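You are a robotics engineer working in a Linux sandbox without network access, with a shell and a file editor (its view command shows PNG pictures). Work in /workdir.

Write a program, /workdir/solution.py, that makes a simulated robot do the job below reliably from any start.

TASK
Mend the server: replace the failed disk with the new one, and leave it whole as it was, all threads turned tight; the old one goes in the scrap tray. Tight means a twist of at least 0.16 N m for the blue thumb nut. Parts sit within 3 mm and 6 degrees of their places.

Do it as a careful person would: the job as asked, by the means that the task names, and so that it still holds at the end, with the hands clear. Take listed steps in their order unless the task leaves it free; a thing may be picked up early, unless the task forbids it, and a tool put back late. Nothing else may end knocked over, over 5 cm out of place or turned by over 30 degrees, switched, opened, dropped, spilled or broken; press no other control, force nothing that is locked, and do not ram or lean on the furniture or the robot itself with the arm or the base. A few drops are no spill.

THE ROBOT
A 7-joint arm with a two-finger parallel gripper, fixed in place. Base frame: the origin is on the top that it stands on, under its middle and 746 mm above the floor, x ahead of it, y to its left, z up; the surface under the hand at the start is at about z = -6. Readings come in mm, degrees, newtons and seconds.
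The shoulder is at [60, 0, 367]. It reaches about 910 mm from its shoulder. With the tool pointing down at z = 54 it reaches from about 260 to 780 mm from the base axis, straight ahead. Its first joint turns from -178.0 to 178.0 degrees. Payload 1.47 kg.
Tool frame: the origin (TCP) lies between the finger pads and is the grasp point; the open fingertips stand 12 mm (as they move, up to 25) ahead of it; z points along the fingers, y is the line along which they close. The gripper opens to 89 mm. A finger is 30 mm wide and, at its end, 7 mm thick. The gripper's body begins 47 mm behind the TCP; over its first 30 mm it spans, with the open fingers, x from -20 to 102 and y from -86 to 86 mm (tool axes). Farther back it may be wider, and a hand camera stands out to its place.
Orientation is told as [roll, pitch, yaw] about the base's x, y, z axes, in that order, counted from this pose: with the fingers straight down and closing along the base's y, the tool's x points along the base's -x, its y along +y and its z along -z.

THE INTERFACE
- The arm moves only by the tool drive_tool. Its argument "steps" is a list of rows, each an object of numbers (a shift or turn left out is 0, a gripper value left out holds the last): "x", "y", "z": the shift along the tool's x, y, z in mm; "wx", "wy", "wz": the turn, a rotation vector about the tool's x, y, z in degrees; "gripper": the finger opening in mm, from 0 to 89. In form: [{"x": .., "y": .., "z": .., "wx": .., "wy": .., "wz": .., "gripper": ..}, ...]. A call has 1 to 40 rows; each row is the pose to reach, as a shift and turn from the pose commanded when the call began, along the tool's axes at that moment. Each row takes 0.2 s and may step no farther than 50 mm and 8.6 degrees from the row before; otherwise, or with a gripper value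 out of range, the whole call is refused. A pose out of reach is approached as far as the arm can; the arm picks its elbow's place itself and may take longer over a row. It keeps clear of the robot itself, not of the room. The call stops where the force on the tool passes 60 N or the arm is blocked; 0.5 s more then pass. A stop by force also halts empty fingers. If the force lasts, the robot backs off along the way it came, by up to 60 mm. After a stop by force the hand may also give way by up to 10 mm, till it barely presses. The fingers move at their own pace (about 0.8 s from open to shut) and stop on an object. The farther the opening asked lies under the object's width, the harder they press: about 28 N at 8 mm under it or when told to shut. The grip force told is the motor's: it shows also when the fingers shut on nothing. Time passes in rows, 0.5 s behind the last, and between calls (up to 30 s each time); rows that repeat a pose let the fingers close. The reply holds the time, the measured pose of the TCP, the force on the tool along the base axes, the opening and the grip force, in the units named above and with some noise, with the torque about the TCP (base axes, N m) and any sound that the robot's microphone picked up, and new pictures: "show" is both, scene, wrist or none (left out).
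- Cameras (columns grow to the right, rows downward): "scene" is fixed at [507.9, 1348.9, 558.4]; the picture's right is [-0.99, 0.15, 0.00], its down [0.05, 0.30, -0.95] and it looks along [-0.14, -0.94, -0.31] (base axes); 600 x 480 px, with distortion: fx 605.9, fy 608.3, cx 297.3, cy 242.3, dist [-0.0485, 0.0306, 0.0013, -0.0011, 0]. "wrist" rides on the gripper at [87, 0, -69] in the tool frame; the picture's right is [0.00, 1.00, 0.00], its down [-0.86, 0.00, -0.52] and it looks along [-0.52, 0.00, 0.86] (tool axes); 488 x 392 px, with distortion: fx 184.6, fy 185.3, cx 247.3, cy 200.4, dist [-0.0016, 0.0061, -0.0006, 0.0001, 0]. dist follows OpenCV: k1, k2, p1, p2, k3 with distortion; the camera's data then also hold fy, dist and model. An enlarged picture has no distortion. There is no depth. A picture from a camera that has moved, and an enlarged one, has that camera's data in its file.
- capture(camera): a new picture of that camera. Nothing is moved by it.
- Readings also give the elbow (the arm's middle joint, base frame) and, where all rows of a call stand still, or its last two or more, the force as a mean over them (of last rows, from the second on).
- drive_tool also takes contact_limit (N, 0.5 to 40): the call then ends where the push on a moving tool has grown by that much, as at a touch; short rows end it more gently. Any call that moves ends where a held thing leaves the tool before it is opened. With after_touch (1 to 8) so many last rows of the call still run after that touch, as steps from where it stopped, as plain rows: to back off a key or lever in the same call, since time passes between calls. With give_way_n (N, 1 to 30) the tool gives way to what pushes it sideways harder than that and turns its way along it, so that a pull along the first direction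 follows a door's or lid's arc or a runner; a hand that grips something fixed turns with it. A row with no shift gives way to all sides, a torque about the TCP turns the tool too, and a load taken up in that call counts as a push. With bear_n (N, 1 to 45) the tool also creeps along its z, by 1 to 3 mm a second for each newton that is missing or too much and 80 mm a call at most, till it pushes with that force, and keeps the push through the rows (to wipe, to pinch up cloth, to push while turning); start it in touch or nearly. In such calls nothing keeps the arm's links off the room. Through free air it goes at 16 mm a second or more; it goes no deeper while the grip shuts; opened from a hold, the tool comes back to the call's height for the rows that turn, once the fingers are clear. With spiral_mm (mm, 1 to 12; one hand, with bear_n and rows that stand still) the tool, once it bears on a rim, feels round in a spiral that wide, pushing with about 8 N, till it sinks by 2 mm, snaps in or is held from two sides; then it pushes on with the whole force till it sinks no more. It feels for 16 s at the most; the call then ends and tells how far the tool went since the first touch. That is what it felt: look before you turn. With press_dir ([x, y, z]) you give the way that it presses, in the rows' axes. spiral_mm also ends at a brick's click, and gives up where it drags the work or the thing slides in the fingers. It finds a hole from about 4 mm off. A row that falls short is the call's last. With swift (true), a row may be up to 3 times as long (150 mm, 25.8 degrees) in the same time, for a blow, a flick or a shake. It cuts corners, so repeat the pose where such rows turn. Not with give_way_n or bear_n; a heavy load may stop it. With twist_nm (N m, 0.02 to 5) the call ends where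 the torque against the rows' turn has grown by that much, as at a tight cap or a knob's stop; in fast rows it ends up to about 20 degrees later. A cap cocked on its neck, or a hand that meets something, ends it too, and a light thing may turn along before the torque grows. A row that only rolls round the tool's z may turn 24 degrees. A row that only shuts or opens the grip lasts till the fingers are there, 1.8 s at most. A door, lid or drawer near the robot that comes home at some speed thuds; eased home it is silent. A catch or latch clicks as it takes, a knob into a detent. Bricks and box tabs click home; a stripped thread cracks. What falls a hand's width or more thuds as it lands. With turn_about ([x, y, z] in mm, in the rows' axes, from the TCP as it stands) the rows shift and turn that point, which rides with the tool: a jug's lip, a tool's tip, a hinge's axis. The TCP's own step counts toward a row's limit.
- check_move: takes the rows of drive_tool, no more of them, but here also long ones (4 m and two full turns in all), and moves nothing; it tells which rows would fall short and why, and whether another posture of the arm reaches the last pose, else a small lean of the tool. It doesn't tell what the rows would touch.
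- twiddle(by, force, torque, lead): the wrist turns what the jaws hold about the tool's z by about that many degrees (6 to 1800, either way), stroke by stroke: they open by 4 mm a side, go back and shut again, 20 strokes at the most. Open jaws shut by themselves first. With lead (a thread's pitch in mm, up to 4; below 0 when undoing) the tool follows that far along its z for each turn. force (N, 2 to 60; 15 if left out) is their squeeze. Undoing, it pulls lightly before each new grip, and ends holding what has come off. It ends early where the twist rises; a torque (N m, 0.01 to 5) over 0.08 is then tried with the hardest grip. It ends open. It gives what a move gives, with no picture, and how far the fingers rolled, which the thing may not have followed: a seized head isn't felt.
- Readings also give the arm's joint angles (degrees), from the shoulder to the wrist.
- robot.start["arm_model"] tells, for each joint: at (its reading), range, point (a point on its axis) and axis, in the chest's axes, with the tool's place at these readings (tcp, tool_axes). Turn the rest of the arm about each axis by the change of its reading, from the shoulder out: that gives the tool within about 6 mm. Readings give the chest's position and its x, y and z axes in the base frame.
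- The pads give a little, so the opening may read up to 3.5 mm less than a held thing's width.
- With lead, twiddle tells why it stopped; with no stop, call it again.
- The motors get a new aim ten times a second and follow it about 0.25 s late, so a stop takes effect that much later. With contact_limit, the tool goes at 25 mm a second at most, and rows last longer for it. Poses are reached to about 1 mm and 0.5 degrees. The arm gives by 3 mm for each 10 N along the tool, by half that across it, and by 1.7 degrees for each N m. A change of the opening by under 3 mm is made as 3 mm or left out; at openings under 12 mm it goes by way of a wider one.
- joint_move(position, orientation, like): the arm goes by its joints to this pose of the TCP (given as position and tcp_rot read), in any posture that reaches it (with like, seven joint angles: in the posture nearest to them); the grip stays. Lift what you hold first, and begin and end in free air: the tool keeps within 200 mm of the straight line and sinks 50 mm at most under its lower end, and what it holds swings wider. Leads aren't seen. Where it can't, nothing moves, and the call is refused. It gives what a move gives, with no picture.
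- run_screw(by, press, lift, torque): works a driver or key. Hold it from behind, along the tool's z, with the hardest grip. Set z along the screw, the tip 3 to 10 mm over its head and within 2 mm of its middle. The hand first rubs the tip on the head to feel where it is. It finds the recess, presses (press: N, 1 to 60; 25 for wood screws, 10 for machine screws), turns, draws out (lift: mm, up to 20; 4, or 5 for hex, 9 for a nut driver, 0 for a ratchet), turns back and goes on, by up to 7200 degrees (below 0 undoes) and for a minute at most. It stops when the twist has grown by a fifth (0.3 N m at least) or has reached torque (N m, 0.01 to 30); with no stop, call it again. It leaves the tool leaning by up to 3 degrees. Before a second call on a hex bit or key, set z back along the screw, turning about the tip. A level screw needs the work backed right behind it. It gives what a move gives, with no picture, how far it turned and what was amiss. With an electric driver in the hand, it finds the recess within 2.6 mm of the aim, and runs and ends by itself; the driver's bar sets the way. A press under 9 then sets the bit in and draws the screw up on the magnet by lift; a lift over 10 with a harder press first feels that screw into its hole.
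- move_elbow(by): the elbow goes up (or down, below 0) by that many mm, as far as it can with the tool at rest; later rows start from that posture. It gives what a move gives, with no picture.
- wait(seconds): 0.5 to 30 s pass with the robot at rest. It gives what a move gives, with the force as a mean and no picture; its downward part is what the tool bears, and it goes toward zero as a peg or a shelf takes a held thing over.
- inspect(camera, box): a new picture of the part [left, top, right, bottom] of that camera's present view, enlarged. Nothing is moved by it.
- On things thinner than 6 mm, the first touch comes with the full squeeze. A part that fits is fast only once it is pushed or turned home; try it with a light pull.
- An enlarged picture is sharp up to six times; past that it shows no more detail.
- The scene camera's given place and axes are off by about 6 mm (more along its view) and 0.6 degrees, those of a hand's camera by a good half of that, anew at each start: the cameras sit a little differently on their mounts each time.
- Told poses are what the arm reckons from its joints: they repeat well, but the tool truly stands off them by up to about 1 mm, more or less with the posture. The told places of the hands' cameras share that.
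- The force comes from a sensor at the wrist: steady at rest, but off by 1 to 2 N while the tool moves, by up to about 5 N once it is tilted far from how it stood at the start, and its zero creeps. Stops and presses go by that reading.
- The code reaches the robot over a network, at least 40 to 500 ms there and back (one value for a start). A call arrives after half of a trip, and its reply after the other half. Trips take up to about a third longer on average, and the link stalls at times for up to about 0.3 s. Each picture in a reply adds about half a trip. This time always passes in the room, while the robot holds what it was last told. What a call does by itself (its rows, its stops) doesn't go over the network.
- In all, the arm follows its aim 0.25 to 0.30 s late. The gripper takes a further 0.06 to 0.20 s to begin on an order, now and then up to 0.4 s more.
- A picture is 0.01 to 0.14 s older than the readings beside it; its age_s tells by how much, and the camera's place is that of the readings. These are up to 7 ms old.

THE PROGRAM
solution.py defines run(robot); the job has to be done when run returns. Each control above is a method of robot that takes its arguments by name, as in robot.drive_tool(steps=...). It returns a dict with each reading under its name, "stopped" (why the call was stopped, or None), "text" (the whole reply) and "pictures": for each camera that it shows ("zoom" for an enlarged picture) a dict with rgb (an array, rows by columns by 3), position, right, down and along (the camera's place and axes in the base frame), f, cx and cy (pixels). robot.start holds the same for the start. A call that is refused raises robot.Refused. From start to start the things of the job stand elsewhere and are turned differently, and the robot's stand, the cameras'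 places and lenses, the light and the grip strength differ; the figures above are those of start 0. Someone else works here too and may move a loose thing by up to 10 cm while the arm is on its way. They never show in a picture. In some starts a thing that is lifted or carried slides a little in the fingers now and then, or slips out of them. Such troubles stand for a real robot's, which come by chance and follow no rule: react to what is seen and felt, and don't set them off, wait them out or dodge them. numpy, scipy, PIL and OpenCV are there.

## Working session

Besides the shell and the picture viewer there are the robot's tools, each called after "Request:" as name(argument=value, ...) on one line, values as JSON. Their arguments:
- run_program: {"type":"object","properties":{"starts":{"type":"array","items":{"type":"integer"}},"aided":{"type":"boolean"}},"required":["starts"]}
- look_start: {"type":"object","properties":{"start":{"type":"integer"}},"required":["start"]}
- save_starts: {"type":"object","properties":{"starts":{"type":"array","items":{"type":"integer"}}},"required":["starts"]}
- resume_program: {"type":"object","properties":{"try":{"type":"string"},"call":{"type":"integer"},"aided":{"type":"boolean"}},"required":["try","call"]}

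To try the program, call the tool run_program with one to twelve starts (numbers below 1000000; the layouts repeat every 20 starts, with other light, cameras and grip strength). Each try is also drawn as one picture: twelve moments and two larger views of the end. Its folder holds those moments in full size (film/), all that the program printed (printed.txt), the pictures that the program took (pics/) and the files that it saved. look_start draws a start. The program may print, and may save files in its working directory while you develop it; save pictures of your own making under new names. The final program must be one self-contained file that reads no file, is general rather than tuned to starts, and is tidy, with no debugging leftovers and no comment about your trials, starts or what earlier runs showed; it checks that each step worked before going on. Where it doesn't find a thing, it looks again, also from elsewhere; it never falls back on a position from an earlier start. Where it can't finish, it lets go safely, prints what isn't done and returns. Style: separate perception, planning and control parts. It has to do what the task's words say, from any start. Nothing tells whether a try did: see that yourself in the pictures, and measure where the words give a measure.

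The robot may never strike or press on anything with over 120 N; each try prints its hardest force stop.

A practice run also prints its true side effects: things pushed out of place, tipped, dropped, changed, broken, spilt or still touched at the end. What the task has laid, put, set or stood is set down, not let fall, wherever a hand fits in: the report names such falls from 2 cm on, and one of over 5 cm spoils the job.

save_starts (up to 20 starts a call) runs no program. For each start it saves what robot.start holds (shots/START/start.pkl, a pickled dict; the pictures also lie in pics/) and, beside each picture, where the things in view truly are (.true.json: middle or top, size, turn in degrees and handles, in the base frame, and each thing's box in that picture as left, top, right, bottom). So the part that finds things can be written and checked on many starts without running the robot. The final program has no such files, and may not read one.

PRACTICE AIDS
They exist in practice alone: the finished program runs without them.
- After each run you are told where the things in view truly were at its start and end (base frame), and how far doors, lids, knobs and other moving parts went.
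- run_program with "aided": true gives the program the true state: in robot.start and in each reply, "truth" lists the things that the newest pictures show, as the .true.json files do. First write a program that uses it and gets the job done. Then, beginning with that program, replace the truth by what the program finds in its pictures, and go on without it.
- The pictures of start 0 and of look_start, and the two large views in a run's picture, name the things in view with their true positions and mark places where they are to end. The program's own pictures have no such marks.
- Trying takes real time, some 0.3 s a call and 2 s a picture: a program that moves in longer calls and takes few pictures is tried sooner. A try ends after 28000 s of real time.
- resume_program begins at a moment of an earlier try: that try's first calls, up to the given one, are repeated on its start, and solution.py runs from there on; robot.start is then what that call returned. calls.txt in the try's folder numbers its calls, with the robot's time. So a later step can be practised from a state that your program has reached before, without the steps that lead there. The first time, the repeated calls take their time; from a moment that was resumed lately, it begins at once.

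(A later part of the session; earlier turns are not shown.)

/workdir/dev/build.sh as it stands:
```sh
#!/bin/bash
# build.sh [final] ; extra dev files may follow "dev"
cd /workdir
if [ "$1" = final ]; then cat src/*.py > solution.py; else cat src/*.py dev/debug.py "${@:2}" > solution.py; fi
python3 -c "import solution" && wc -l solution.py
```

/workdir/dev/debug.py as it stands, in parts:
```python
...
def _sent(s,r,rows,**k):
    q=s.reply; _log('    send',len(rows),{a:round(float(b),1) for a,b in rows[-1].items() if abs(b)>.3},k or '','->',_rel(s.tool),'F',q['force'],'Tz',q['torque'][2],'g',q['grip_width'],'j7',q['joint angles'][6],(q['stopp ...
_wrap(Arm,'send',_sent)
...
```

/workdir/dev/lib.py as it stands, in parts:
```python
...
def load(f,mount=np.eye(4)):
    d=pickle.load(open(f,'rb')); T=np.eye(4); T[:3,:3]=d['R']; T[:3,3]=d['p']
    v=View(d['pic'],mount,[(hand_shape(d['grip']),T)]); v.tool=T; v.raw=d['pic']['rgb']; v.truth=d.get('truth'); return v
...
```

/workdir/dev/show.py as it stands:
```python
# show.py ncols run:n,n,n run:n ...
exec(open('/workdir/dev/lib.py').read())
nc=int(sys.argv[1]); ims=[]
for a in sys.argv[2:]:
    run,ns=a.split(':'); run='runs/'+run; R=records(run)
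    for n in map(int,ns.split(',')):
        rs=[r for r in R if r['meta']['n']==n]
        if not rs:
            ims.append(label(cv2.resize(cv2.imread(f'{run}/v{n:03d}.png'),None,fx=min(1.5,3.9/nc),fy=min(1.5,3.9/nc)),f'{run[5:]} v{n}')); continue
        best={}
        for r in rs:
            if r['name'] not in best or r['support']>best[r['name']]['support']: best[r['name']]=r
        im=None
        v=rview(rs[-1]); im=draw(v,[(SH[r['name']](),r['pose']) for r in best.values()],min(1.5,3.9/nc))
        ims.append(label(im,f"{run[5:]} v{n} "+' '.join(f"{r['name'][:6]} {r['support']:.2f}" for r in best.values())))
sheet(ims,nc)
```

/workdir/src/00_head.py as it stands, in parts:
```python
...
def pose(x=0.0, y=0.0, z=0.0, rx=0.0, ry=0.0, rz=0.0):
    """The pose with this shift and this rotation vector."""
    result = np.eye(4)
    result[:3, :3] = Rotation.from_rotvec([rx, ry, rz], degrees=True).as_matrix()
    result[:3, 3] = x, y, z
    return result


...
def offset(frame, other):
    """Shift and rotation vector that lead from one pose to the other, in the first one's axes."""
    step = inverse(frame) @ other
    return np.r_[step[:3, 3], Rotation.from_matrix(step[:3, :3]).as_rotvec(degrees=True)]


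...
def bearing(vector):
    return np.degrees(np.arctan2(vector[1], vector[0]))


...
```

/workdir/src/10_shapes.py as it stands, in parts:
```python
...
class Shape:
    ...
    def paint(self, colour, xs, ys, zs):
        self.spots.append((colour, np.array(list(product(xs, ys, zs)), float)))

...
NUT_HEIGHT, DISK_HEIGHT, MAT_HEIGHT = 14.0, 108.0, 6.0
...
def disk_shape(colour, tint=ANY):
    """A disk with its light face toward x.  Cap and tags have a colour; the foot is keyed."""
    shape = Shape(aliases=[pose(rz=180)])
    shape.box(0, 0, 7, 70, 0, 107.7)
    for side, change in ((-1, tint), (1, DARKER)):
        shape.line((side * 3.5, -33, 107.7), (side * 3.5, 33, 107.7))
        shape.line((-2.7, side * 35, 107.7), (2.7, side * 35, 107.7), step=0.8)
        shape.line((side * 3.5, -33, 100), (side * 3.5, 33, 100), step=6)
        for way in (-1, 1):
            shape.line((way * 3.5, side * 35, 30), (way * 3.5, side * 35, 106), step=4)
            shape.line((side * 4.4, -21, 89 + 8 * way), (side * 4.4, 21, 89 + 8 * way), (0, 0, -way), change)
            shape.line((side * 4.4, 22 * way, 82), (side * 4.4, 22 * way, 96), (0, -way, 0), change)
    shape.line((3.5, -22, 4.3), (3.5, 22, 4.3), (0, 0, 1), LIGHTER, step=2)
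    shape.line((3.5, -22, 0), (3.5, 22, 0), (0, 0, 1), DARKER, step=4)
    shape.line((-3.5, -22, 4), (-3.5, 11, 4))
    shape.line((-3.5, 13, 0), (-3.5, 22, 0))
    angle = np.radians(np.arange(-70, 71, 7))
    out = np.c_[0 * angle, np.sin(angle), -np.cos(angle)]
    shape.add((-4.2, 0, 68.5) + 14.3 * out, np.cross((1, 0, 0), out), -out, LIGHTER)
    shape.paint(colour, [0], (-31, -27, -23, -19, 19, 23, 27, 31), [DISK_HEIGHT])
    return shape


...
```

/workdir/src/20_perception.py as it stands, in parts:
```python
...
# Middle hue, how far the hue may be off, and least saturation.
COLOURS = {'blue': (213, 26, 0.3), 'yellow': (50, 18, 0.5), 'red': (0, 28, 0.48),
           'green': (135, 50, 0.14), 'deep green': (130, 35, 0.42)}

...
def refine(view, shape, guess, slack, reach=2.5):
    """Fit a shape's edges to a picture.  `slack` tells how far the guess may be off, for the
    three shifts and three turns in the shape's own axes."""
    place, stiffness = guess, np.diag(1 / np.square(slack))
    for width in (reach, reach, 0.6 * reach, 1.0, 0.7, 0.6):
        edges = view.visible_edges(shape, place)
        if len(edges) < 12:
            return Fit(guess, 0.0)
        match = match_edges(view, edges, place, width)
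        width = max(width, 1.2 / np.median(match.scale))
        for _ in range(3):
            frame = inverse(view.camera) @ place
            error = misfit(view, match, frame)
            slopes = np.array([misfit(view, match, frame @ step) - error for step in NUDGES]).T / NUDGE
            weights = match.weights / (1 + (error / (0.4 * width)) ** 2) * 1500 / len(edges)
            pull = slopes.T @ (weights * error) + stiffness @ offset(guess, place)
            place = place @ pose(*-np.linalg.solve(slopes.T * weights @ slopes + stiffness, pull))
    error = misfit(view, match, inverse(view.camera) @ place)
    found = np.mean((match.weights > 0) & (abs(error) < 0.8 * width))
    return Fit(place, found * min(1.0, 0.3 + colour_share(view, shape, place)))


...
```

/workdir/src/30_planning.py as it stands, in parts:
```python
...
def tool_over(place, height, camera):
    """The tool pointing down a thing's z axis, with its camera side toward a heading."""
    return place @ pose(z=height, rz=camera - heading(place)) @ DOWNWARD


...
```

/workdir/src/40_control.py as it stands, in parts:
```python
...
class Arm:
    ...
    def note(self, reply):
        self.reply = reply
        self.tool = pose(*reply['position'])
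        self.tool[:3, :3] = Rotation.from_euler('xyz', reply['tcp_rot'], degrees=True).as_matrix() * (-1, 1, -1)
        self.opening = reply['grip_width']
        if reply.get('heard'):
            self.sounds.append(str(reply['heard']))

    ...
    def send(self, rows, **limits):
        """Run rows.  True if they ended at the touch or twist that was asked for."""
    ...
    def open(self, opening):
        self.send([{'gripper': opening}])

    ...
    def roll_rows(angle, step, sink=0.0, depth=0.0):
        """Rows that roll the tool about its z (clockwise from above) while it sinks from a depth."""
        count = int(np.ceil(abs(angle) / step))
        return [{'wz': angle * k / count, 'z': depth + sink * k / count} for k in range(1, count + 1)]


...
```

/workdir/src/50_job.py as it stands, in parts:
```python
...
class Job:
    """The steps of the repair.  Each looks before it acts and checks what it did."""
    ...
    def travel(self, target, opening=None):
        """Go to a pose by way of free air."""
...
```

```bash
cd /workdir && for s in 0 8; do grep -B9 -A26 "> tighten" runs/017_start$s/log.txt | cut -c1-170 | sed 's/stopped in row/STOP/; s/the torque grew.*//; s/    send//'; echo; done
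```

```text
  821.7  17 {'wz': 196.0, 'z': 0.5} {'twist_nm': 0.12} -> [  58.1    0.4  176.3 -144.3    0.2] F [-0.2, 1.6, -0.2] Tz -0.03 g 23.2 j7 133.0  
  825.4  13 {'wz': -196.0}  -> [ 57.9   0.4 176.3  51.8   0.2] F [0.5, 0.4, -0.1] Tz -0.01 g 33.6 j7 -53.9  
  826.8  1 {'gripper': 12.5}  -> [ 57.7   0.  175.9  51.7   0.2] F [0.0, 0.2, 0.0] Tz -0.02 g 24.9 j7 -53.8  
  831.0  17 {'wz': 196.0, 'z': 0.5} {'twist_nm': 0.12} -> [  58.1    0.2  175.5 -144.3    0.1] F [-0.7, 0.6, -0.1] Tz 0.01 g 24.9 j7 132.0  
  834.6  13 {'wz': -196.0}  -> [ 58.    0.1 175.8  51.8   0.2] F [0.1, 0.6, -0.3] Tz 0.0 g 32.8 j7 -55.5  
  835.9  1 {'gripper': 12.5}  -> [ 58.    0.1 175.7  51.8   0.2] F [-0.3, 0.3, -0.4] Tz -0.01 g 24.4 j7 -55.5  
  840.2  17 {'wz': 196.0, 'z': 0.5} {'twist_nm': 0.12} -> [  57.8    0.1  175.4 -132.1    0.2] F [0.0, 0.6, -0.2] Tz -0.06 g 24.4 j7 120.0 STOP 17: the 
  843.8  12 {'x': -0.3, 'z': 0.9, 'wz': -184.0}  -> [ 57.9   1.1 174.1  52.5   0.3] F [0.2, 0.7, -0.3] Tz 0.0 g 33.6 j7 -55.2  
  844.7  1 {'x': -0.4, 'y': 0.5, 'z': -0.3, 'wz': 0.4}  -> [ 58.3   0.3 174.4  52.    0.3] F [0.2, 0.5, -0.2] Tz 0.0 g 33.6 j7 -54.8  
  844.7  > tighten second thumb nut
  849.7  1 {'gripper': 12.5}  -> [ 57.9   0.3 175.3  52.    0.2] F [-1.2, -0.2, 0.2] Tz -0.01 g 24.1 j7 -54.9  
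  850.7  1 {'wz': 5.0}  -> [ 57.9   0.3 175.3  47.5   0.3] F [-3.2, 0.3, 0.3] Tz 0.08 g 24.1 j7 -50.5  
  851.6  1 {'wz': 5.0}  -> [ 57.9   0.3 175.3  42.5   0.4] F [-3.2, -0.1, 0.3] Tz 0.11 g 24.1 j7 -45.7  
  852.6  1 {'wz': 5.0}  -> [ 57.9   0.3 175.3  37.2   0.4] F [-3.1, 0.1, 0.3] Tz 0.14 g 24.1 j7 -40.6  
  853.5  1 {'wz': 5.0}  -> [ 57.9   0.3 175.3  32.4   0.4] F [-3.4, -0.1, -0.2] Tz 0.12 g 24.1 j7 -36.1  
  854.5  1 {'wz': 5.0}  -> [ 58.    0.2 175.3  27.5   0.4] F [-2.7, 0.0, 0.0] Tz 0.15 g 24.1 j7 -31.5  
  855.5  1 {'wz': 5.0}  -> [ 58.    0.2 175.3  22.4   0.4] F [-3.0, 0.3, 0.1] Tz 0.2 g 24.1 j7 -26.7  
  856.4  1 {'wz': 5.0}  -> [ 58.    0.2 175.2  17.3   0.3] F [-2.1, 0.1, 0.0] Tz 0.22 g 24.1 j7 -21.8  
  857.3  1 {'wz': 5.0}  -> [ 58.    0.2 175.2  12.6   0.3] F [-2.8, -0.6, 0.3] Tz 0.18 g 24.1 j7 -17.4  
  858.3  1 {'wz': 5.0}  -> [ 58.    0.2 175.2   7.5   0.3] F [-2.1, -0.1, 0.2] Tz 0.35 g 24.1 j7 -12.7  
  859.3  1 {'wz': 1.5}  -> [ 57.9   0.1 175.2   6.2   0.3] F [-1.1, 0.0, 0.3] Tz 0.25 g 24.1 j7 -11.5  
  860.6  1 {'gripper': 33.0}  -> [ 57.9   0.1 175.2   5.5   0.3] F [0.3, 0.4, -0.3] Tz -0.01 g 33.3 j7 -10.8  
  862.0  3 {'z': -45.0}  -> [ 58.4   0.4 219.7   5.5   0.3] F [0.3, 0.4, -0.7] Tz -0.01 g 33.3 j7 -12.1  
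  862.0  > sight second thumb nut
  862.0     locate v089 second thumb nut sup 1.00 at [ 58.3   0.1 147.5  -0.    0.1] d [ 0.18 -0.22 -0.48  0.09  0.05 -0.  ] 0.1s
  862.0  > screw_on first thumb nut
  862.0  > find_stud first thumb nut
  862.0  > find server
  863.9  3 {'x': -57.4, 'y': -5.4, 'z': -24.5, 'wz': 5.4}  -> [  0.2  -0.2 244.3  -0.    0.3] F [0.3, 0.9, -0.7] Tz -0.01 g 33.3 j7 -10.7  
  863.9  > sight server
  863.9     locate v090 hood sup 1.00 at [ 0.7 -0.5 84.  -0.1  0.1] d [ 0.72 -0.46  0.02 -0.    0.08 -0.08] 0.3s
  866.1  4 {'x': -82.5, 'y': 0.6, 'z': 26.1}  -> [-82.8  -0.4 218.7   0.    0.1] F [0.7, 0.6, -0.4] Tz -0.01 g 33.3 j7 -16.0  
  866.1     locate v091 stud sup 0.88 at [-58.5  -0.2  -0.    0.    0. ] d [-0.54 -0.23 -0.   -0.   -0.    0.  ] 0.1s
  866.1  > pick_up first thumb nut
  866.1  > reach_for first thumb nut
  866.1  > find first thumb nut
--
  990.2  1 {'gripper': 12.5}  -> [-58.5   0.2 176.5  51.1   0.1] F [-0.7, 0.3, -0.3] Tz -0.01 g 24.9 j7 -63.8  
  994.3  17 {'wz': 199.0, 'z': 0.6} {'twist_nm': 0.12} -> [ -59.     0.1  175.8 -148.3    0.1] F [-0.4, -2.3, 0.5] Tz 0.02 g 24.9 j7 135.6  
  997.9  13 {'wz': -199.0}  -> [-58.4   0.  175.3  50.8   0.2] F [0.1, 0.3, -0.6] Tz -0.02 g 32.8 j7 -63.5  
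  999.0  1 {'gripper': 12.5}  -> [-58.7   0.2 175.4  50.8   0.2] F [-1.0, -0.3, 0.0] Tz -0.01 g 23.5 j7 -63.5  
 1003.2  17 {'wz': 199.0, 'z': 0.6} {'twist_nm': 0.12} -> [ -59.1    0.   175.1 -148.3    0.4] F [-0.4, -2.6, 0.1] Tz 0.0 g 23.5 j7 136.0  
 1007.9  13 {'wz': -199.0}  -> [-58.8  -0.4 174.8  50.9   0.2] F [0.4, 0.4, -1.0] Tz 0.0 g 32.8 j7 -63.4  
 1009.2  1 {'gripper': 12.5}  -> [-58.9   0.  174.7  50.9   0.2] F [0.4, 0.7, -0.2] Tz -0.01 g 24.9 j7 -63.3  
 1014.8  17 {'wz': 199.0, 'z': 0.6} {'twist_nm': 0.12} -> [-58.8  -0.2 174.5 -85.8   0.2] F [0.2, 0.4, 0.4] Tz -0.01 g 24.9 j7 73.0 STOP 13: the torque 
 1017.9  10 {'wz': -136.9}  -> [-58.5  -0.1 174.5  51.1   0.2] F [0.3, 0.3, -0.3] Tz -0.01 g 32.8 j7 -63.6  
 1017.9  > tighten first thumb nut
 1022.9  1 {'gripper': 12.5}  -> [-58.6   0.1 174.7  51.    0.2] F [-0.4, 0.1, 0.2] Tz 0.01 g 24.9 j7 -63.6  
 1023.8  1 {'wz': 5.0}  -> [-58.6   0.1 174.6  46.1   0.2] F [0.7, 0.7, -0.4] Tz 0.07 g 24.9 j7 -58.6  
 1024.8  1 {'wz': 5.0}  -> [-58.6   0.  174.6  41.3   0.2] F [1.2, 0.9, -0.3] Tz 0.1 g 24.9 j7 -53.8  
 1025.7  1 {'wz': 5.0}  -> [-58.6   0.  174.6  36.1   0.2] F [0.3, -0.7, 0.2] Tz 0.04 g 24.9 j7 -48.6  
 1026.6  1 {'wz': 5.0}  -> [-58.6   0.  174.6  31.3   0.2] F [0.5, -0.3, -0.4] Tz 0.1 g 24.9 j7 -43.8  
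 1027.5  1 {'wz': 5.0}  -> [-58.6   0.  174.6  26.2   0.3] F [0.1, 0.3, 0.7] Tz 0.09 g 24.9 j7 -38.8  
 1028.5  1 {'wz': 5.0}  -> [-58.6   0.  174.6  21.1   0.2] F [0.2, 0.6, -0.6] Tz 0.12 g 24.9 j7 -33.6  
 1029.4  1 {'wz': 5.0}  -> [-58.5  -0.1 174.6  16.4   0.3] F [-0.2, 0.1, 0.9] Tz 0.13 g 24.9 j7 -29.1  
 1030.4  1 {'wz': 5.0}  -> [-58.5  -0.1 174.6  11.1   0.2] F [0.8, -0.2, 0.4] Tz 0.05 g 24.9 j7 -23.8  
 1031.3  1 {'wz': 5.0}  -> [-58.5  -0.1 174.6   6.2   0.2] F [0.3, -0.9, 1.3] Tz 0.01 g 24.9 j7 -18.9  
 1032.3  1 {'wz': 5.0}  -> [-58.6  -0.1 174.5   1.    0.3] F [-0.2, 0.8, 1.0] Tz 0.14 g 24.9 j7 -13.8  
 1033.3  1 {'wz': 5.0}  -> [-58.6  -0.1 174.5  -3.8   0.3] F [0.6, 0.0, -0.4] Tz 0.05 g 24.9 j7 -9.0  
 1034.4  1 {'wz': 5.0}  -> [-58.6  -0.1 174.5  -8.7   0.2] F [1.5, -0.4, -0.6] Tz -0.02 g 24.9 j7 -4.1  
 1035.4  1 {'wz': 5.0}  -> [-58.5  -0.2 174.5 -13.8   0.2] F [1.0, -0.4, -0.5] Tz 0.05 g 24.9 j7 0.9  
 1036.4  1 {'wz': 5.0}  -> [-58.5  -0.2 174.5 -18.6   0.2] F [0.7, 0.3, -0.9] Tz 0.2 g 24.9 j7 5.6  
 1037.3  1 {'wz': 5.0}  -> [-58.6  -0.3 174.5 -23.7   0.2] F [0.1, 1.1, -0.2] Tz 0.34 g 24.9 j7 10.8  
 1038.3  1 {'wz': 1.5}  -> [-58.5  -0.2 174.5 -24.9   0.2] F [1.2, -0.5, -0.5] Tz 0.12 g 24.9 j7 12.0  
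 1039.2  1 {'wz': 5.0}  -> [-58.6  -0.3 174.5 -29.8   0.2] F [1.6, 0.6, -0.4] Tz 0.22 g 24.9 j7 16.8  
 1040.2  1 {'wz': 5.0}  -> [-58.6  -0.3 174.5 -34.8   0.2] F [0.9, -0.7, -0.6] Tz 0.42 g 24.9 j7 21.8  
 1042.7  8 {'wz': -86.5}  -> [-58.8   0.3 174.5  51.2   0.2] F [0.3, 0.5, -0.4] Tz 0.0 g 32.8 j7 -64.0  
 1044.1  1 {'gripper': 12.5}  -> [-58.5   0.2 174.8  51.1   0.2] F [0.9, 0.4, 0.1] Tz 0.02 g 24.9 j7 -64.0  
 1045.1  17 {'wz': 199.0, 'z': 0.6} {'twist_nm': 0.12} -> [-58.5   0.4 174.8  50.1   0.2] F [-1.4, 0.3, 1.8] Tz -0.21 g 24.9 j7 -62.9 STOP 2: the torque
 1047.3  5 {'x': -0.5, 'y': 0.4, 'wz': -1.0}  -> [-58.6  -0.4 174.8  51.7   0.1] F [0.3, 0.8, -0.6] Tz -0.01 g 32.8 j7 -64.5  
 1047.3  > tighten first thumb nut
 1052.3  1 {'gripper': 12.5}  -> [-58.8  -0.3 174.8  51.7   0.2] F [-3.5, -1.0, 2.2] Tz 0.05 g 24.9 j7 -64.5  
 1053.3  1 {'wz': 5.0}  -> [-58.8  -0.3 174.8  47.5   0.2] F [0.3, 0.5, -0.5] Tz 0.47 g 24.9 j7 -60.3  
 1054.2  1 {'wz': 1.5}  -> [-58.6  -0.1 174.8  45.8   0.2] F [-0.6, -0.2, 1.5] Tz 0.4 g 24.9 j7 -58.5  
 1055.4  1 {'gripper': 33.0}  -> [-58.7  -0.2 174.7  45.    0.1] F [0.4, 0.7, -0.4] Tz -0.01 g 32.8 j7 -57.7  
 1056.8  3 {'z': -45.0}  -> [-58.8  -0.4 219.7  45.    0.1] F [0.2, 0.5, -0.9] Tz -0.01 g 32.8 j7 -59.0  
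 1056.8  > sight first thumb nut
 1056.8     locate v097 first thumb nut sup 1.00 at [-58.5   0.1 148.1   0.    0. ] d [ 0.08  0.29  0.09 -0.02  0.    0.  ] 0.1s
 1056.8  > withdraw
 1058.7  4 {'z': -72.4}  -> [-59.2  -0.8 291.7  45.    0.1] F [0.5, 0.8, -0.6] Tz 0.0 g 32.8 j7 -60.1  
 1058.7 end

  719.5  1 {'gripper': 12.5}  -> [ 58.4  -0.8 175.8 154.1   0.3] F [-0.2, 0.4, 0.0] Tz 0.01 g 24.8 j7 -135.7  
  723.8  18 {'wz': 206.0, 'z': 0.6} {'twist_nm': 0.12} -> [ 58.2  -0.8 175.4 -51.9   0.5] F [-1.5, 1.1, -0.6] Tz 0.01 g 24.8 j7 55.2  
  727.2  13 {'wz': -206.0}  -> [ 58.5  -0.9 174.8 154.1   0.3] F [-0.2, 0.4, -0.4] Tz 0.0 g 32.9 j7 -136.1  
  728.5  1 {'gripper': 12.5}  -> [ 58.5  -0.9 175.  154.1   0.3] F [-0.7, 0.3, 0.0] Tz 0.01 g 23.7 j7 -136.0  
  732.8  18 {'wz': 206.0, 'z': 0.6} {'twist_nm': 0.12} -> [ 58.4  -1.1 174.6 -52.    0.3] F [-1.8, 0.9, -0.1] Tz -0.04 g 23.7 j7 54.4  
  736.5  13 {'wz': -206.0}  -> [ 57.9  -0.9 173.5 154.1   0.2] F [-0.1, 0.1, -0.4] Tz 0.0 g 32.4 j7 -136.7  
  737.7  1 {'gripper': 12.5}  -> [ 57.8  -0.7 174.5 154.1   0.3] F [-1.0, 0.6, -0.2] Tz 0.0 g 24.8 j7 -136.7  
  740.0  18 {'wz': 206.0, 'z': 0.6} {'twist_nm': 0.12} -> [ 58.5  -0.1 174.5  75.8   0.1] F [0.0, 0.8, -0.1] Tz -0.08 g 24.8 j7 -63.6 STOP 8: the torque
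  742.5  8 {'x': -0.6, 'wz': -78.4}  -> [ 58.4  -0.8 174.1 154.5   0.3] F [-0.1, 0.1, -0.3] Tz -0.01 g 32.9 j7 -137.3  
  742.5  > tighten second thumb nut
  747.2  1 {'gripper': 12.5}  -> [ 58.5  -0.9 174.4 154.4   0.3] F [-0.3, 0.1, -0.2] Tz -0.05 g 24.8 j7 -137.3  
  748.0  1 {'wz': 5.0}  -> [ 58.5  -0.9 174.4 149.8   0.3] F [-0.3, 0.2, 0.0] Tz 0.11 g 24.8 j7 -132.9  
  748.9  1 {'wz': 5.0}  -> [ 58.5  -0.9 174.4 144.9   0.3] F [-0.5, -0.3, -0.2] Tz 0.12 g 24.8 j7 -128.3  
  749.8  1 {'wz': 5.0}  -> [ 58.5  -0.9 174.4 139.9   0.3] F [0.1, 0.4, -0.1] Tz 0.15 g 24.8 j7 -123.6  
  750.6  1 {'wz': 5.0}  -> [ 58.5  -0.9 174.4 135.1   0.3] F [-0.2, -0.4, -0.3] Tz 0.16 g 24.8 j7 -119.0  
  751.5  1 {'wz': 5.0}  -> [ 58.4  -0.9 174.4 129.9   0.3] F [-0.4, 0.3, 0.0] Tz 0.14 g 24.8 j7 -114.2  
  752.4  1 {'wz': 5.0}  -> [ 58.3  -1.  174.4 124.9   0.3] F [-0.2, 0.3, -0.1] Tz 0.17 g 24.8 j7 -109.4  
  753.3  1 {'wz': 5.0}  -> [ 58.3  -1.  174.4 120.2   0.3] F [0.1, -0.5, -0.6] Tz 0.19 g 24.8 j7 -104.9  
  754.2  1 {'wz': 5.0}  -> [ 58.4  -1.  174.4 115.    0.3] F [0.0, 0.4, -0.5] Tz 0.2 g 24.8 j7 -100.3  
  755.1  1 {'wz': 5.0}  -> [ 58.4  -1.  174.4 110.2   0.3] F [-0.3, -0.5, -0.3] Tz 0.26 g 24.8 j7 -95.8  
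  755.9  1 {'wz': 1.5}  -> [ 58.4  -1.  174.4 108.8   0.3] F [-0.3, -0.5, -0.3] Tz 0.24 g 24.8 j7 -94.4  
  756.8  1 {'wz': 5.0}  -> [ 58.4  -1.1 174.3 103.6   0.3] F [0.0, 0.7, -0.2] Tz 0.19 g 24.8 j7 -89.6  
  757.7  1 {'wz': 5.0}  -> [ 58.3  -1.1 174.2  98.7   0.3] F [-0.6, -0.2, -0.2] Tz 0.24 g 24.8 j7 -84.8  
  758.5  1 {'wz': 5.0}  -> [ 58.3  -1.2 173.9  93.2   0.3] F [-0.2, -1.3, -0.4] Tz 0.18 g 24.4 j7 -80.0  
  759.5  1 {'wz': 5.0}  -> [ 58.3  -1.2 173.9  88.6   0.3] F [0.3, -0.1, -0.7] Tz 0.26 g 24.4 j7 -75.6  
  761.2  1 {'wz': 1.5}  -> [ 58.3  -1.3 173.9  86.9   0.3] F [0.8, -0.8, -0.2] Tz 0.1 g 24.4 j7 -73.9  
  762.8  1 {'wz': 5.0}  -> [ 58.2  -1.2 173.9  81.8   0.3] F [1.4, -1.3, -2.6] Tz 0.09 g 24.4 j7 -69.1  
  763.7  1 {'wz': 5.0}  -> [ 58.2  -1.2 173.9  77.1   0.2] F [0.7, -0.9, -3.5] Tz 0.23 g 24.4 j7 -64.5  
  764.6  1 {'wz': 5.0}  -> [ 58.1  -1.2 173.9  71.9   0.2] F [-2.7, 0.1, -2.5] Tz 0.24 g 24.4 j7 -59.5  
  768.1  8 {'wz': -83.0}  -> [ 58.3  -0.5 174.3 154.6   0.3] F [-0.3, 0.4, -0.5] Tz -0.01 g 33.1 j7 -138.3  
  769.3  1 {'gripper': 12.5}  -> [ 58.2  -0.8 174.4 154.5   0.2] F [-1.5, -0.6, -0.4] Tz -0.13 g 23.2 j7 -138.3  
  770.2  18 {'wz': 206.0, 'z': 0.6} {'twist_nm': 0.12} -> [ 58.2  -0.8 174.4 153.7   0.1] F [-0.2, 0.3, -0.5] Tz -0.26 g 23.2 j7 -137.3 STOP 2: the torq
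  772.0  5 {'wz': -0.5}  -> [ 58.1  -0.9 174.6 154.8   0.2] F [0.1, 0.4, -0.3] Tz 0.0 g 33.1 j7 -138.4  
  772.0  > tighten second thumb nut
  776.7  1 {'gripper': 12.5}  -> [ 58.1  -0.7 174.6 154.8   0.1] F [-0.7, 0.0, -0.4] Tz 0.05 g 23.7 j7 -138.3  
  777.5  1 {'wz': 5.0}  -> [ 58.6  -1.  174.6 150.8   0.2] F [-0.6, -1.2, -0.2] Tz 0.38 g 23.2 j7 -134.6  
  778.4  1 {'wz': 1.5}  -> [ 58.5  -1.  174.6 149.2   0.2] F [0.2, -2.2, -0.5] Tz 0.49 g 23.2 j7 -133.1  
  779.5  1 {'gripper': 33.0}  -> [ 57.5  -0.6 174.6 148.6   0.2] F [-0.1, 0.2, -0.1] Tz 0.0 g 33.1 j7 -132.4  
  780.8  3 {'z': -45.0}  -> [ 57.7  -0.8 218.9 148.6   0.3] F [-0.3, 0.5, -0.4] Tz 0.0 g 33.1 j7 -131.4  
  780.8  > sight second thumb nut
  780.8     locate v082 second thumb nut sup 0.99 at [ 57.9  -0.7 148.5  -0.    0.1] d [-0.33 -0.18  0.5  -0.01 -0.13  0.  ] 0.1s
  780.8  > screw_on first thumb nut
  780.8  > find_stud first thumb nut
  780.8  > find server
  785.9  21 {'x': 50.9, 'y': -30.9, 'z': -24.8, 'wx': -0.4, 'wz': 147.7}  -> [ -1.9  -0.4 244.2   0.8   0.5] F [-0.1, 0.1, -0.5] Tz -0.01 g 33.1 j7 20.1  
  785.9  > sight server
  785.9     locate v083 hood sup 0.99 at [-0.8  0.6 84.1 -0.   0.1] d [-0.8   0.61  0.08  0.    0.05 -0.02] 0.4s
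  787.9  4 {'x': -82.5, 'z': 25.8, 'wy': -0.4}  -> [-83.5  -2.2 217.5   0.8   0.4] F [-0.2, 0.2, -0.4] Tz -0.01 g 33.1 j7 28.5  
  787.9     locate v084 stud sup 0.93 at [-56.6  -0.8  -0.    0.    0. ] d [ 1.41 -0.83 -0.    0.    0.    0.  ] 0.1s
  787.9  > pick_up first thumb nut
  787.9  > reach_for first thumb nut
  787.9  > find first thumb nut
  790.6  5 {'x': -76.9, 'y': -100.0, 'z': 6.9, 'wy': 0.4}  -> [-160.6   96.4  211.8    0.8    0.6] F [-0.3, 0.3, -0.5] Tz 0.0 g 33.1 j7 46.6  
  790.6  > sight first thumb nut
  790.6     locate v085 first thumb nut sup 0.98 at [-158.9   99.7   -1.9   -0.4    0.4] d [-0.3   0.18  0.02 -0.    0.01  1.36] 0.1s
  792.6  5 {'z': 139.9}  -> [-160.1   97.3   71.8    0.7    0.6] F [0.0, 0.2, -0.2] Tz 0.0 g 33.1 j7 39.7  
  792.6  > sight first thumb nut
  792.6     locate v086 first thumb nut sup 1.00 at [-157.8   99.2   -1.8   -0.5    0.4] d [ 1.09 -0.48  0.09  0.    0.   -0.11] 0.3s
  794.1  3 {'x': 1.1, 'y': 0.5, 'z': 26.9}  -> [-159.3   96.    44.4    0.7    0.6] F [-0.3, 0.3, -0.5] Tz 0.01 g 33.1 j7 38.0  
  795.0  1 {'x': 0.9, 'y': -2.3, 'wz': 0.5}  -> [-157.9   99.1   44.5    0.3    0.3] F [0.1, 0.2, -0.5] Tz 0.0 g 33.1 j7 37.6  
--
  913.9  1 {'gripper': 12.5}  -> [-56.6  -0.7 176.4 160.4   0.1] F [-0.1, 0.4, 0.0] Tz -0.01 g 24.8 j7 -142.5  
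  918.2  18 {'wz': 212.0, 'z': 0.6} {'twist_nm': 0.12} -> [-56.9  -0.8 176.  -52.    0.4] F [-1.4, 0.9, -0.3] Tz 0.0 g 24.8 j7 40.5  
  921.7  13 {'wz': -212.0}  -> [-57.   -0.6 175.8 160.5   0.3] F [0.0, 0.5, -0.8] Tz -0.01 g 32.9 j7 -142.6  
  922.9  1 {'gripper': 12.5}  -> [-57.1  -0.6 175.8 160.5   0.3] F [0.1, 0.3, -0.4] Tz -0.01 g 24.4 j7 -142.6  
  928.0  18 {'wz': 212.0, 'z': 0.6} {'twist_nm': 0.12} -> [-56.6  -1.3 175.2 -51.6   0.2] F [0.2, -0.2, -0.4] Tz 0.06 g 23.9 j7 37.5  
  931.6  13 {'wz': -212.0}  -> [-56.5  -0.9 175.4 160.4   0.1] F [0.2, 0.2, -0.3] Tz -0.01 g 33.1 j7 -145.0  
  932.9  1 {'gripper': 12.5}  -> [-56.6  -1.  175.3 160.4   0.2] F [1.9, -0.4, -0.2] Tz 0.03 g 23.7 j7 -144.9  
  935.2  18 {'wz': 212.0, 'z': 0.6} {'twist_nm': 0.12} -> [-56.8  -1.1 175.2  99.7   0.1] F [-0.4, 0.6, 0.4] Tz -0.14 g 23.2 j7 -91.8 STOP 7: the torque
  937.7  7 {'z': 0.7, 'wz': -60.4}  -> [-56.1  -0.6 174.4 160.2   0.1] F [0.1, 0.6, -0.5] Tz 0.0 g 33.1 j7 -146.5  
  937.7  > tighten first thumb nut
  942.4  1 {'gripper': 12.5}  -> [-56.3  -0.9 174.4 160.1   0. ] F [-2.2, 0.9, 0.5] Tz -0.05 g 24.8 j7 -146.3  
  943.2  1 {'wz': 5.0}  -> [-56.3  -0.9 174.4 155.5   0. ] F [0.1, -0.7, -0.3] Tz 0.2 g 24.8 j7 -142.0  
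  944.1  1 {'wz': 5.0}  -> [-56.4  -1.  174.4 150.9   0.1] F [0.1, 0.2, 0.2] Tz 0.31 g 24.8 j7 -137.7  
  945.0  1 {'wz': 1.5}  -> [-56.4  -1.  174.4 149.4   0.1] F [0.8, -0.4, -0.2] Tz 0.25 g 24.8 j7 -136.3  
  946.1  1 {'gripper': 33.0}  -> [-56.3  -0.9 174.4 148.7   0.1] F [0.1, 0.1, -0.2] Tz -0.01 g 32.9 j7 -135.8  
  947.4  3 {'z': -45.0}  -> [-56.2  -0.8 219.5 148.7   0.2] F [0.0, 0.3, -0.4] Tz -0.01 g 32.9 j7 -117.7  
  947.4  > sight first thumb nut
  947.4     locate v090 first thumb nut sup 0.99 at [-57.5  -0.2 148.2  -0.    0.1] d [-0.87  0.62  0.21 -0.05 -0.06 -0.  ] 0.1s
  947.4  > withdraw
  949.1  4 {'x': 0.5, 'z': -72.4}  -> [-56.9  -1.1 291.8 148.8   0.2] F [0.1, 0.2, -0.5] Tz 0.0 g 32.9 j7 -108.4  
  949.1 end
```

View /workdir/runs/017_start7/film.png

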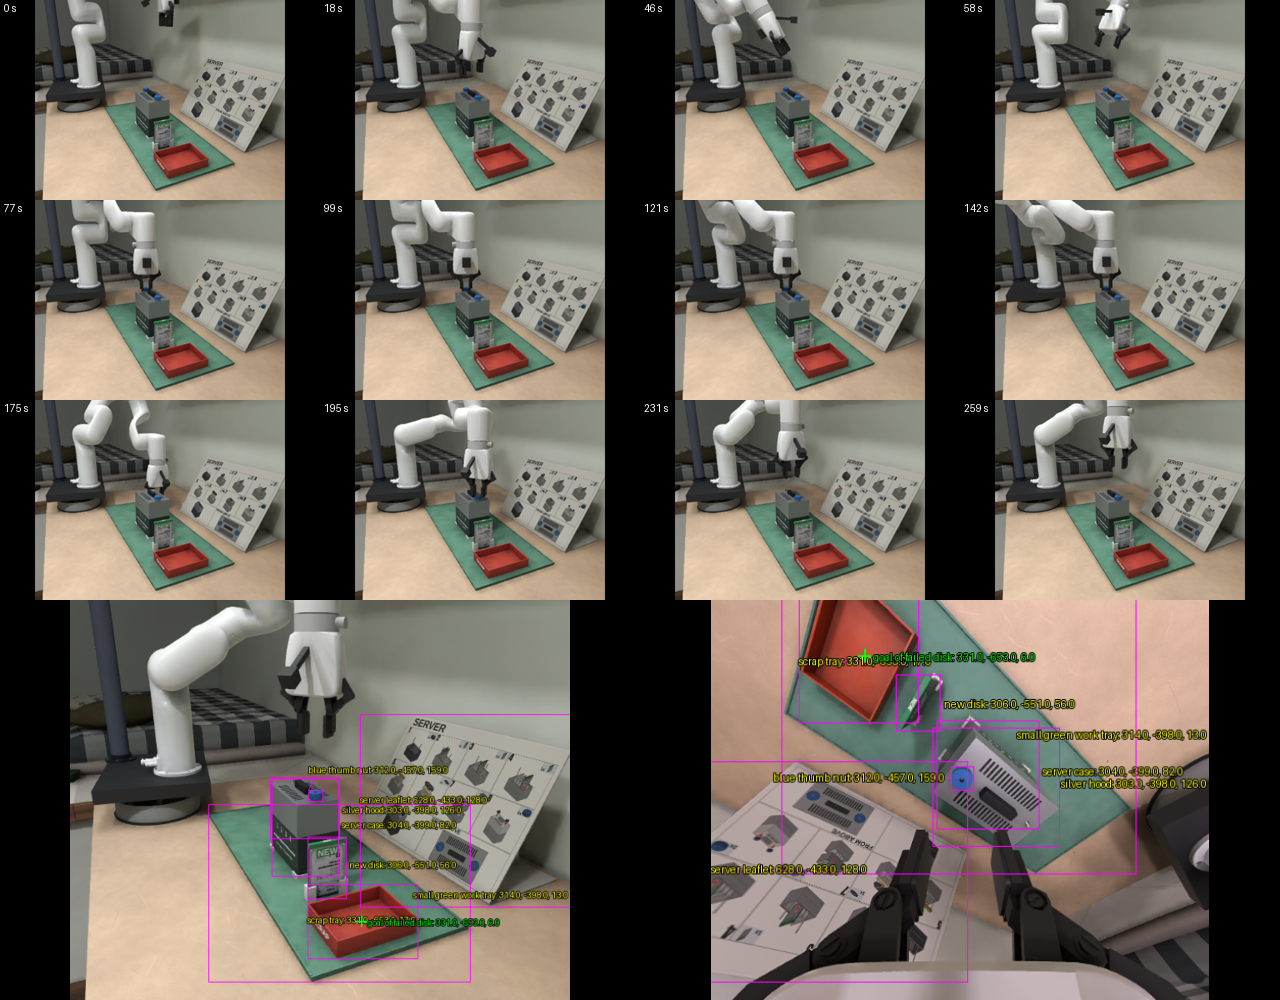

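```bash
cd /workdir && grep "wz" runs/017_start7/log.txt | sed -n '8,40p' | awk '{print $1,$(NF)}' | tr '\n' ';'; python3 dev/show.py 3 017_start3:45,46 017_start6:46 017_start7:8,9,10; python3 -c "
import pickle;d=pickle.load(open('shots/7/start.pkl','rb'));print(d['arm_model'], d['joint angles'])"
```

```text
60.7 38.7;69.4 77.3;77.3 -133.4;81.2 80.5;84.5 -132.1;88.4 80.8;91.7 -131.1;95.6 81.7;99.0 -129.4;102.8 82.3;106.1 -126.1;110.0 82.0;113.4 -118.2;117.3 82.8;120.7 -109.1;124.3 83.5;127.7 -103.5;131.6 84.6;134.9 -100.8;138.6 84.7;142.0 -98.6;145.8 84.9;149.3 -97.3;164.6 10.0;184.9 33.5;201.2 -21.4;206.4 31.2;216.2 -19.7;221.6 33.1;230.5 -14.9;235.8 32.4;245.0 -19.0;250.3 32.4;{'at': [-55.02, -12.05, 20.32, 113.52, 4.24, 77.78, 144.02], 'range': [[-175.0, 175.0], [-116.0, 118.0], [-175.0, 175.0], [-3.0, 181.0], [-175.0, 175.0], [-95.0, 178.0], [-175.0, 175.0]], 'point': [[60.0, 0.0, 0.0], [60.0, 0.0, 0.0], [24.9, 50.1, 286.6], [67.5, 21.1, 296.9], [354.9, -180.7, 300.2], [354.9, -180.7, 300.2], [416.4, -225.4, 203.3]], 'axis': [[0.0, 0.0, 1.0], [0.8194, 0.5733, 0.0], [-0.1197, 0.171, 0.978], [0.5737, 0.8159, -0.0725], [0.7907, -0.5747, -0.2109], [0.5879, 0.8089, -0.0002], [0.0005, -0.0007, -1.0]], 'slides': [False, False, False, False, False, False, False], 'tcp': [416.5, -225.5, 53.5], 'tool_axes': [[-1.0, 0.0005, -0.0005], [0.0005, 1.0, -0.0007], [0.0005, -0.0007, -1.0]]} [-55.0, -12.0, 20.3, 113.5, 4.2, 77.8, 144.0]
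```

View /workdir/pics/a.png

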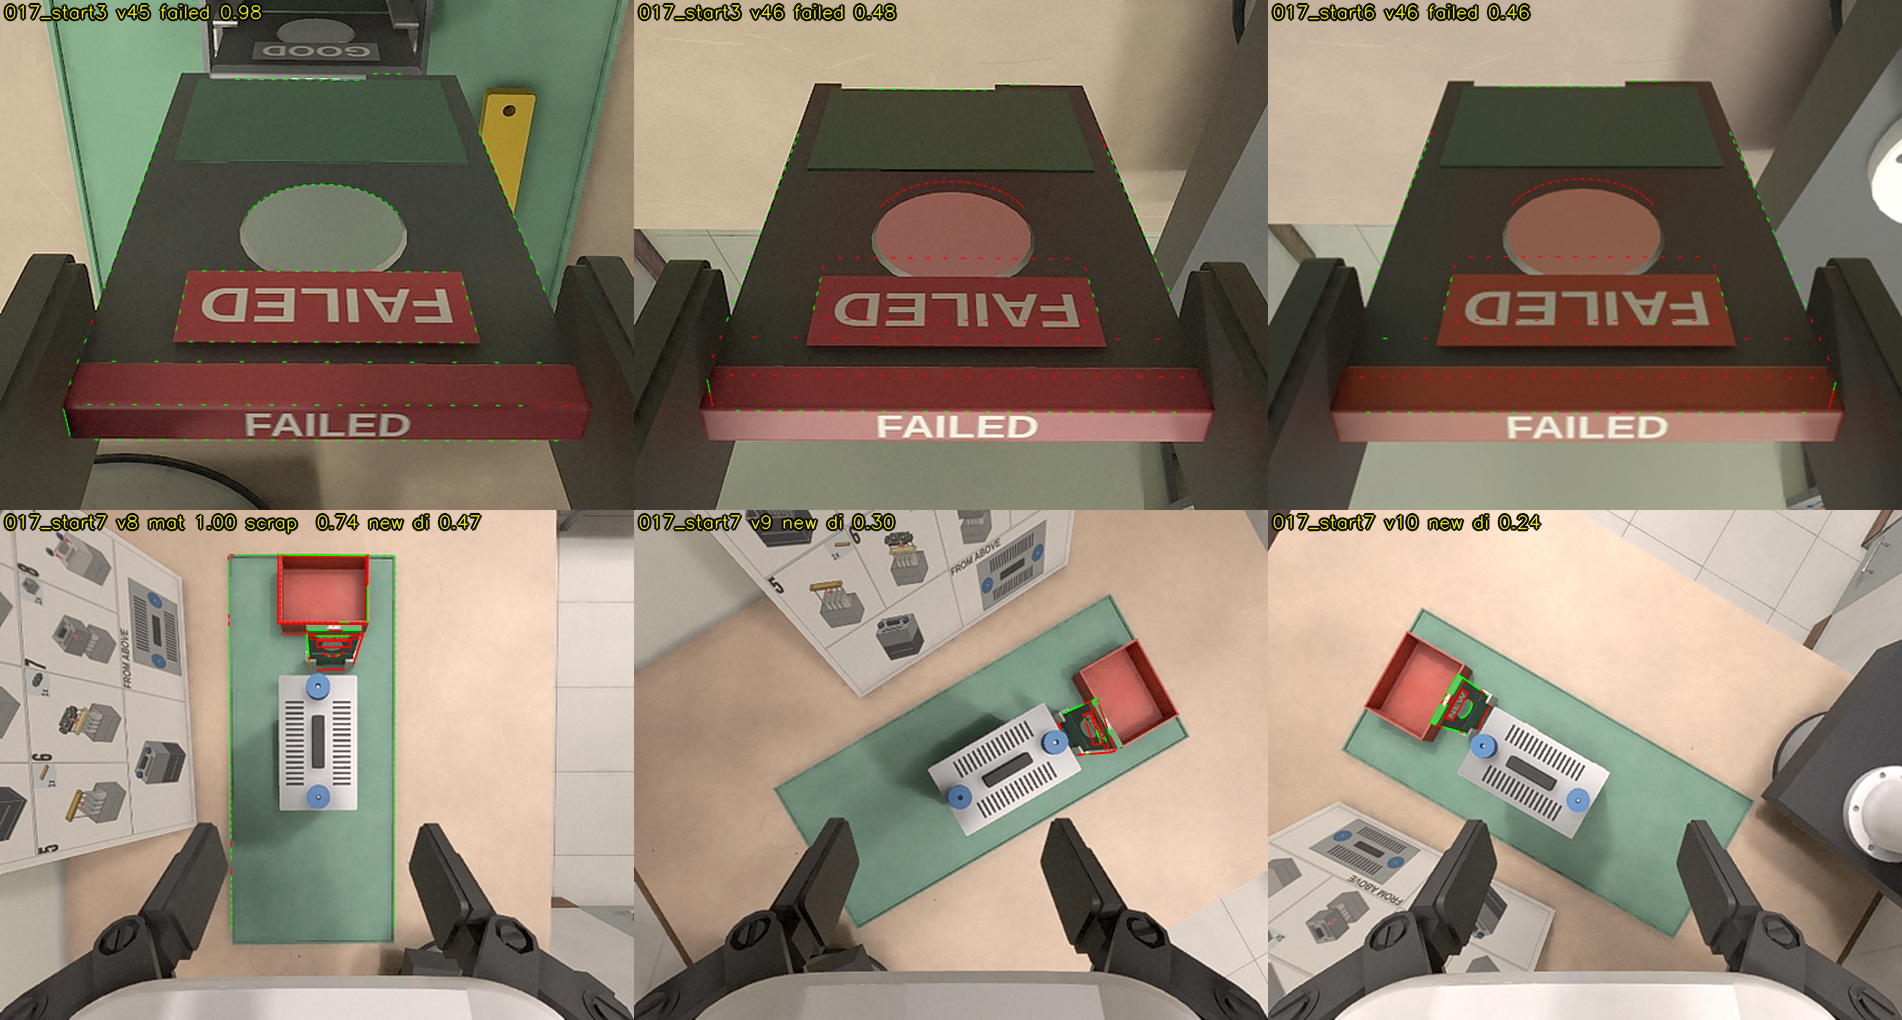

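```bash
cd /workdir && python3 - <<'E'
def edit(p,*pairs):
    s=open(p).read()
    for a,b in pairs:
        assert a in s,a
        s=s.replace(a,b)
    open(p,'w').write(s)
open('dev/ed.py','w').write('''def edit(p,*pairs):
    s=open(p).read()
    for t in pairs:
        assert t[0] in s,t[0]
        if len(t)==2: s=s.replace(*t)
        else:
            i=s.index(t[0]); j=s.index(t[1],i); s=s[:i]+t[2]+s[j:]
    open(p,'w').write(s)
H,S,P,L,C,J=['/workdir/src/'+n+'.py' for n in ('00_head','10_shapes','20_perception','30_planning','40_control','50_job')]
''')
edit('src/10_shapes.py',("    shape.paint(colour, [0], (-31, -27, -23, -19, 19, 23, 27, 31), [DISK_HEIGHT])\n",
"    shape.paint(colour, [0], (-30, -22, 22, 30), [DISK_HEIGHT])\n    shape.paint(colour, (-3.5, 3.5), np.arange(-28, 29, 8), [104])\n"))
edit('src/20_perception.py',("'red': (0, 28, 0.48)","'red': (-2, 24, 0.36)"),("(130, 35, 0.42)","(130, 35, 0.32)"),("0.3 + colour_share","0.4 + colour_share"))
edit('dev/debug.py',("'j7',q['joint angles'][6]","'j',*[round(a) for a in q['joint angles']]"),("(q['stopped'] or '')[:70]","(q['stopped'] or '').replace('stopped in row','STOP').replace('the force on the tool changed by as much as was asked','touch').replace('the torque grew by the amount asked','twist').split(';')[0][:70]"))
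E
cat > dev/x1.py <<'E'
def run(robot):
    job=Job(robot); arm=job.arm
    def J(): return [round(a) for a in arm.reply['joint angles']], [round(a) for a in arm.reply['elbow']]
    p=pose(296,-342,0); away=bearing(p[:2,3]-(60,0))
    def reset(cam):
        t=tool_over(p,330,cam); job.travel(t); t0=arm.reply['time_s']
        arm.note(robot.joint_move(position=arm.reply['position'],orientation=arm.reply['tcp_rot'],like=[float(away),0,0,110,0,70,float(away-cam)]))
        print('reset',J(),arm.reply['time_s']-t0,offset(arm.aim,arm.tool),arm.reply['text'][:60]); arm.aim=arm.tool
        arm.send([{'z':0}]); print('  hold',offset(arm.aim,arm.tool))
    for k,(a,b,step) in enumerate(((-78,132,24),(-78,132,24),(-78,110,24),(-78,132,12),(-105,105,24))):
        if k: reset(away+a)
        job.travel(tool_over(p,230,away+a)); print('range',a,b,step,J())
        for i in range(8):
            arm.send(arm.roll_rows(a-b,step)); j=J()
            arm.send([{'z':-10}]+arm.roll_rows(b-a,24,depth=-10)+[{'wz':b-a}])
            if i%2: print('  ',j,J())
E
dev/build.sh dev dev/x1.py
```

```text
1481 solution.py
```

Request:
run_program(starts=[7], aided=true)

```text
start 7: the program ran to its end; ended at 271 s after 97 calls; force stops 0; side effects: none; picture: runs/018_start7/film.png
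truly, at the start (base frame, mm): silver hood middle [304.0, -399.0, 126.0], turned -82.0 degrees; new disk middle [306.0, -551.0, 56.0], turned -82.0 degrees; blue thumb nut middle [296.0, -342.0, 158.0], turned -39.0 degrees; blue thumb nut middle [312.0, -457.0, 159.0], turned -106.0 degrees; scrap tray top [331.0, -653.0, 6.0], turned -82.0 degrees; server case middle [304.0, -399.0, 82.0], turned -82.0 degrees
truly, at the end (base frame, mm): silver hood middle [304.0, -399.0, 126.0], turned -82.0 degrees; new disk middle [306.0, -551.0, 56.0], turned -82.0 degrees; blue thumb nut middle [296.0, -342.0, 158.0], turned -39.0 degrees; blue thumb nut middle [312.0, -457.0, 159.0], turned -106.0 degrees; scrap tray top [331.0, -653.0, 6.0], turned -82.0 degrees; server case middle [304.0, -399.0, 82.0], turned -82.0 degrees; small green work tray middle [314.0, -398.0, 13.0], turned -82.0 degrees; server leaflet middle [628.0, -433.0, 128.0], turned -79.0 degrees; scrap tray middle [331.0, -653.0, 17.0], turned -82.0 degrees
 662])
   ([-43, -2, -13, 137, 0, 45, -132], [81, -35, 662]) ([-46, -2, -9, 137, 0, 46, 78], [82, -35, 662])
   ([-37, -2, -19, 137, -1, 45, -132], [80, -36, 662]) ([-42, -2, -14, 137, -1, 45, 79], [81, -35, 662])
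   ([-34, -2, -22, 137, -1, 46, -131], [80, -37, 662]) ([-39, -2, -16, 137, -1, 45, 78], [80, -35, 662])
   ([-32, -2, -24, 137, -1, 46, -132], [80, -37, 662]) ([-38, -2, -18, 137, -1, 46, 79], [80, -36, 662])
reset ([-60, -10, 4, 128, 1, 63, 77], [63, 3, 665]) 1.5 [ 0.35  0.22  0.    0.1  -0.1  -0.09] time_s: 104.7
position: [295.6, -342.1, 330.0]
tcp_rot: [-0.
  hold [-0.  -0.  -0.1 -0.1  0.  -0. ]
range -78 110 24 ([-59, -2, 4, 137, 0, 46, 78], [84, -33, 662])
   ([-46, -2, -10, 137, 0, 45, -110], [81, -34, 662]) ([-49, -2, -7, 137, 0, 46, 78], [81, -34, 662])
   ([-39, -2, -16, 137, -1, 46, -110], [80, -35, 662]) ([-43, -2, -13, 137, 0, 46, 78], [81, -35, 662])
   ([-35, -2, -20, 137, -2, 46, -109], [80, -36, 662]) ([-40, -2, -15, 137, -1, 46, 78], [80, -35, 662])
   ([-33, -3, -22, 137, -2, 45, -109], [79, -36, 662]) ([-38, -2, -17, 137, -1, 46, 78], [80, -36, 662])
reset ([-61, -10, 5, 128, 1, 63, 77], [63, 3, 665]) 1.4000000000000057 [-0.72  0.4  -0.6   0.    0.   -0.19] time_s: 153.9
position: [296.2, -341.2, 330.6]
tcp_rot: [0.0
  hold [0.21 0.08 0.   0.   0.   0.  ]
range -78 132 12 ([-60, -2, 4, 137, 0, 46, 78], [84, -34, 662])
   ([-44, -2, -11, 137, -1, 45, -131], [82, -35, 662]) ([-48, -2, -8, 137, 0, 46, 78], [82, -35, 662])
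   ([-37, -2, -18, 137, -1, 45, -131], [80, -36, 662]) ([-42, -2, -14, 137, -1, 45, 79], [81, -35, 662])
   ([-34, -3, -22, 137, -1, 45, -131], [79, -36, 662]) ([-39, -2, -16, 137, -1, 45, 79], [80, -35, 662])
   ([-32, -3, -24, 137, -2, 45, -131], [78, -36, 662]) ([-38, -2, -18, 137, -1, 45, 79], [80, -36, 662])
reset ([-51, -10, -4, 128, -1, 63, 106], [56, -1, 665]) 1.3000000000000114 [ 0.24  0.51 -0.3   0.2   0.2   0.01] time_s: 221.3
position: [295.6, -341.6, 330.3]
tcp_rot: [-0.
  hold [ 0.13 -0.06 -0.1  -0.   -0.   -0.  ]
range -105 105 24 ([-50, -2, -5, 137, -1, 45, 106], [82, -34, 662])
   ([-39, -2, -16, 137, -1, 45, -104], [80, -35, 662]) ([-44, -2, -12, 137, -1, 45, 106], [81, -35, 662])
   ([-35, -2, -20, 137, -1, 46, -105], [80, -36, 662]) ([-41, -2, -15, 137, -1, 45, 106], [80, -35, 662])
   ([-33, -2, -22, 137, -1, 45, -104], [79, -36, 662]) ([-39, -2, -16, 137, -1, 45, 106], [80, -36, 662])
   ([-32, -2, -23, 137, -2, 45, -104], [79, -36, 662]) ([-38, -2, -18, 137, -1, 46, 106], [81, -36, 662])
```

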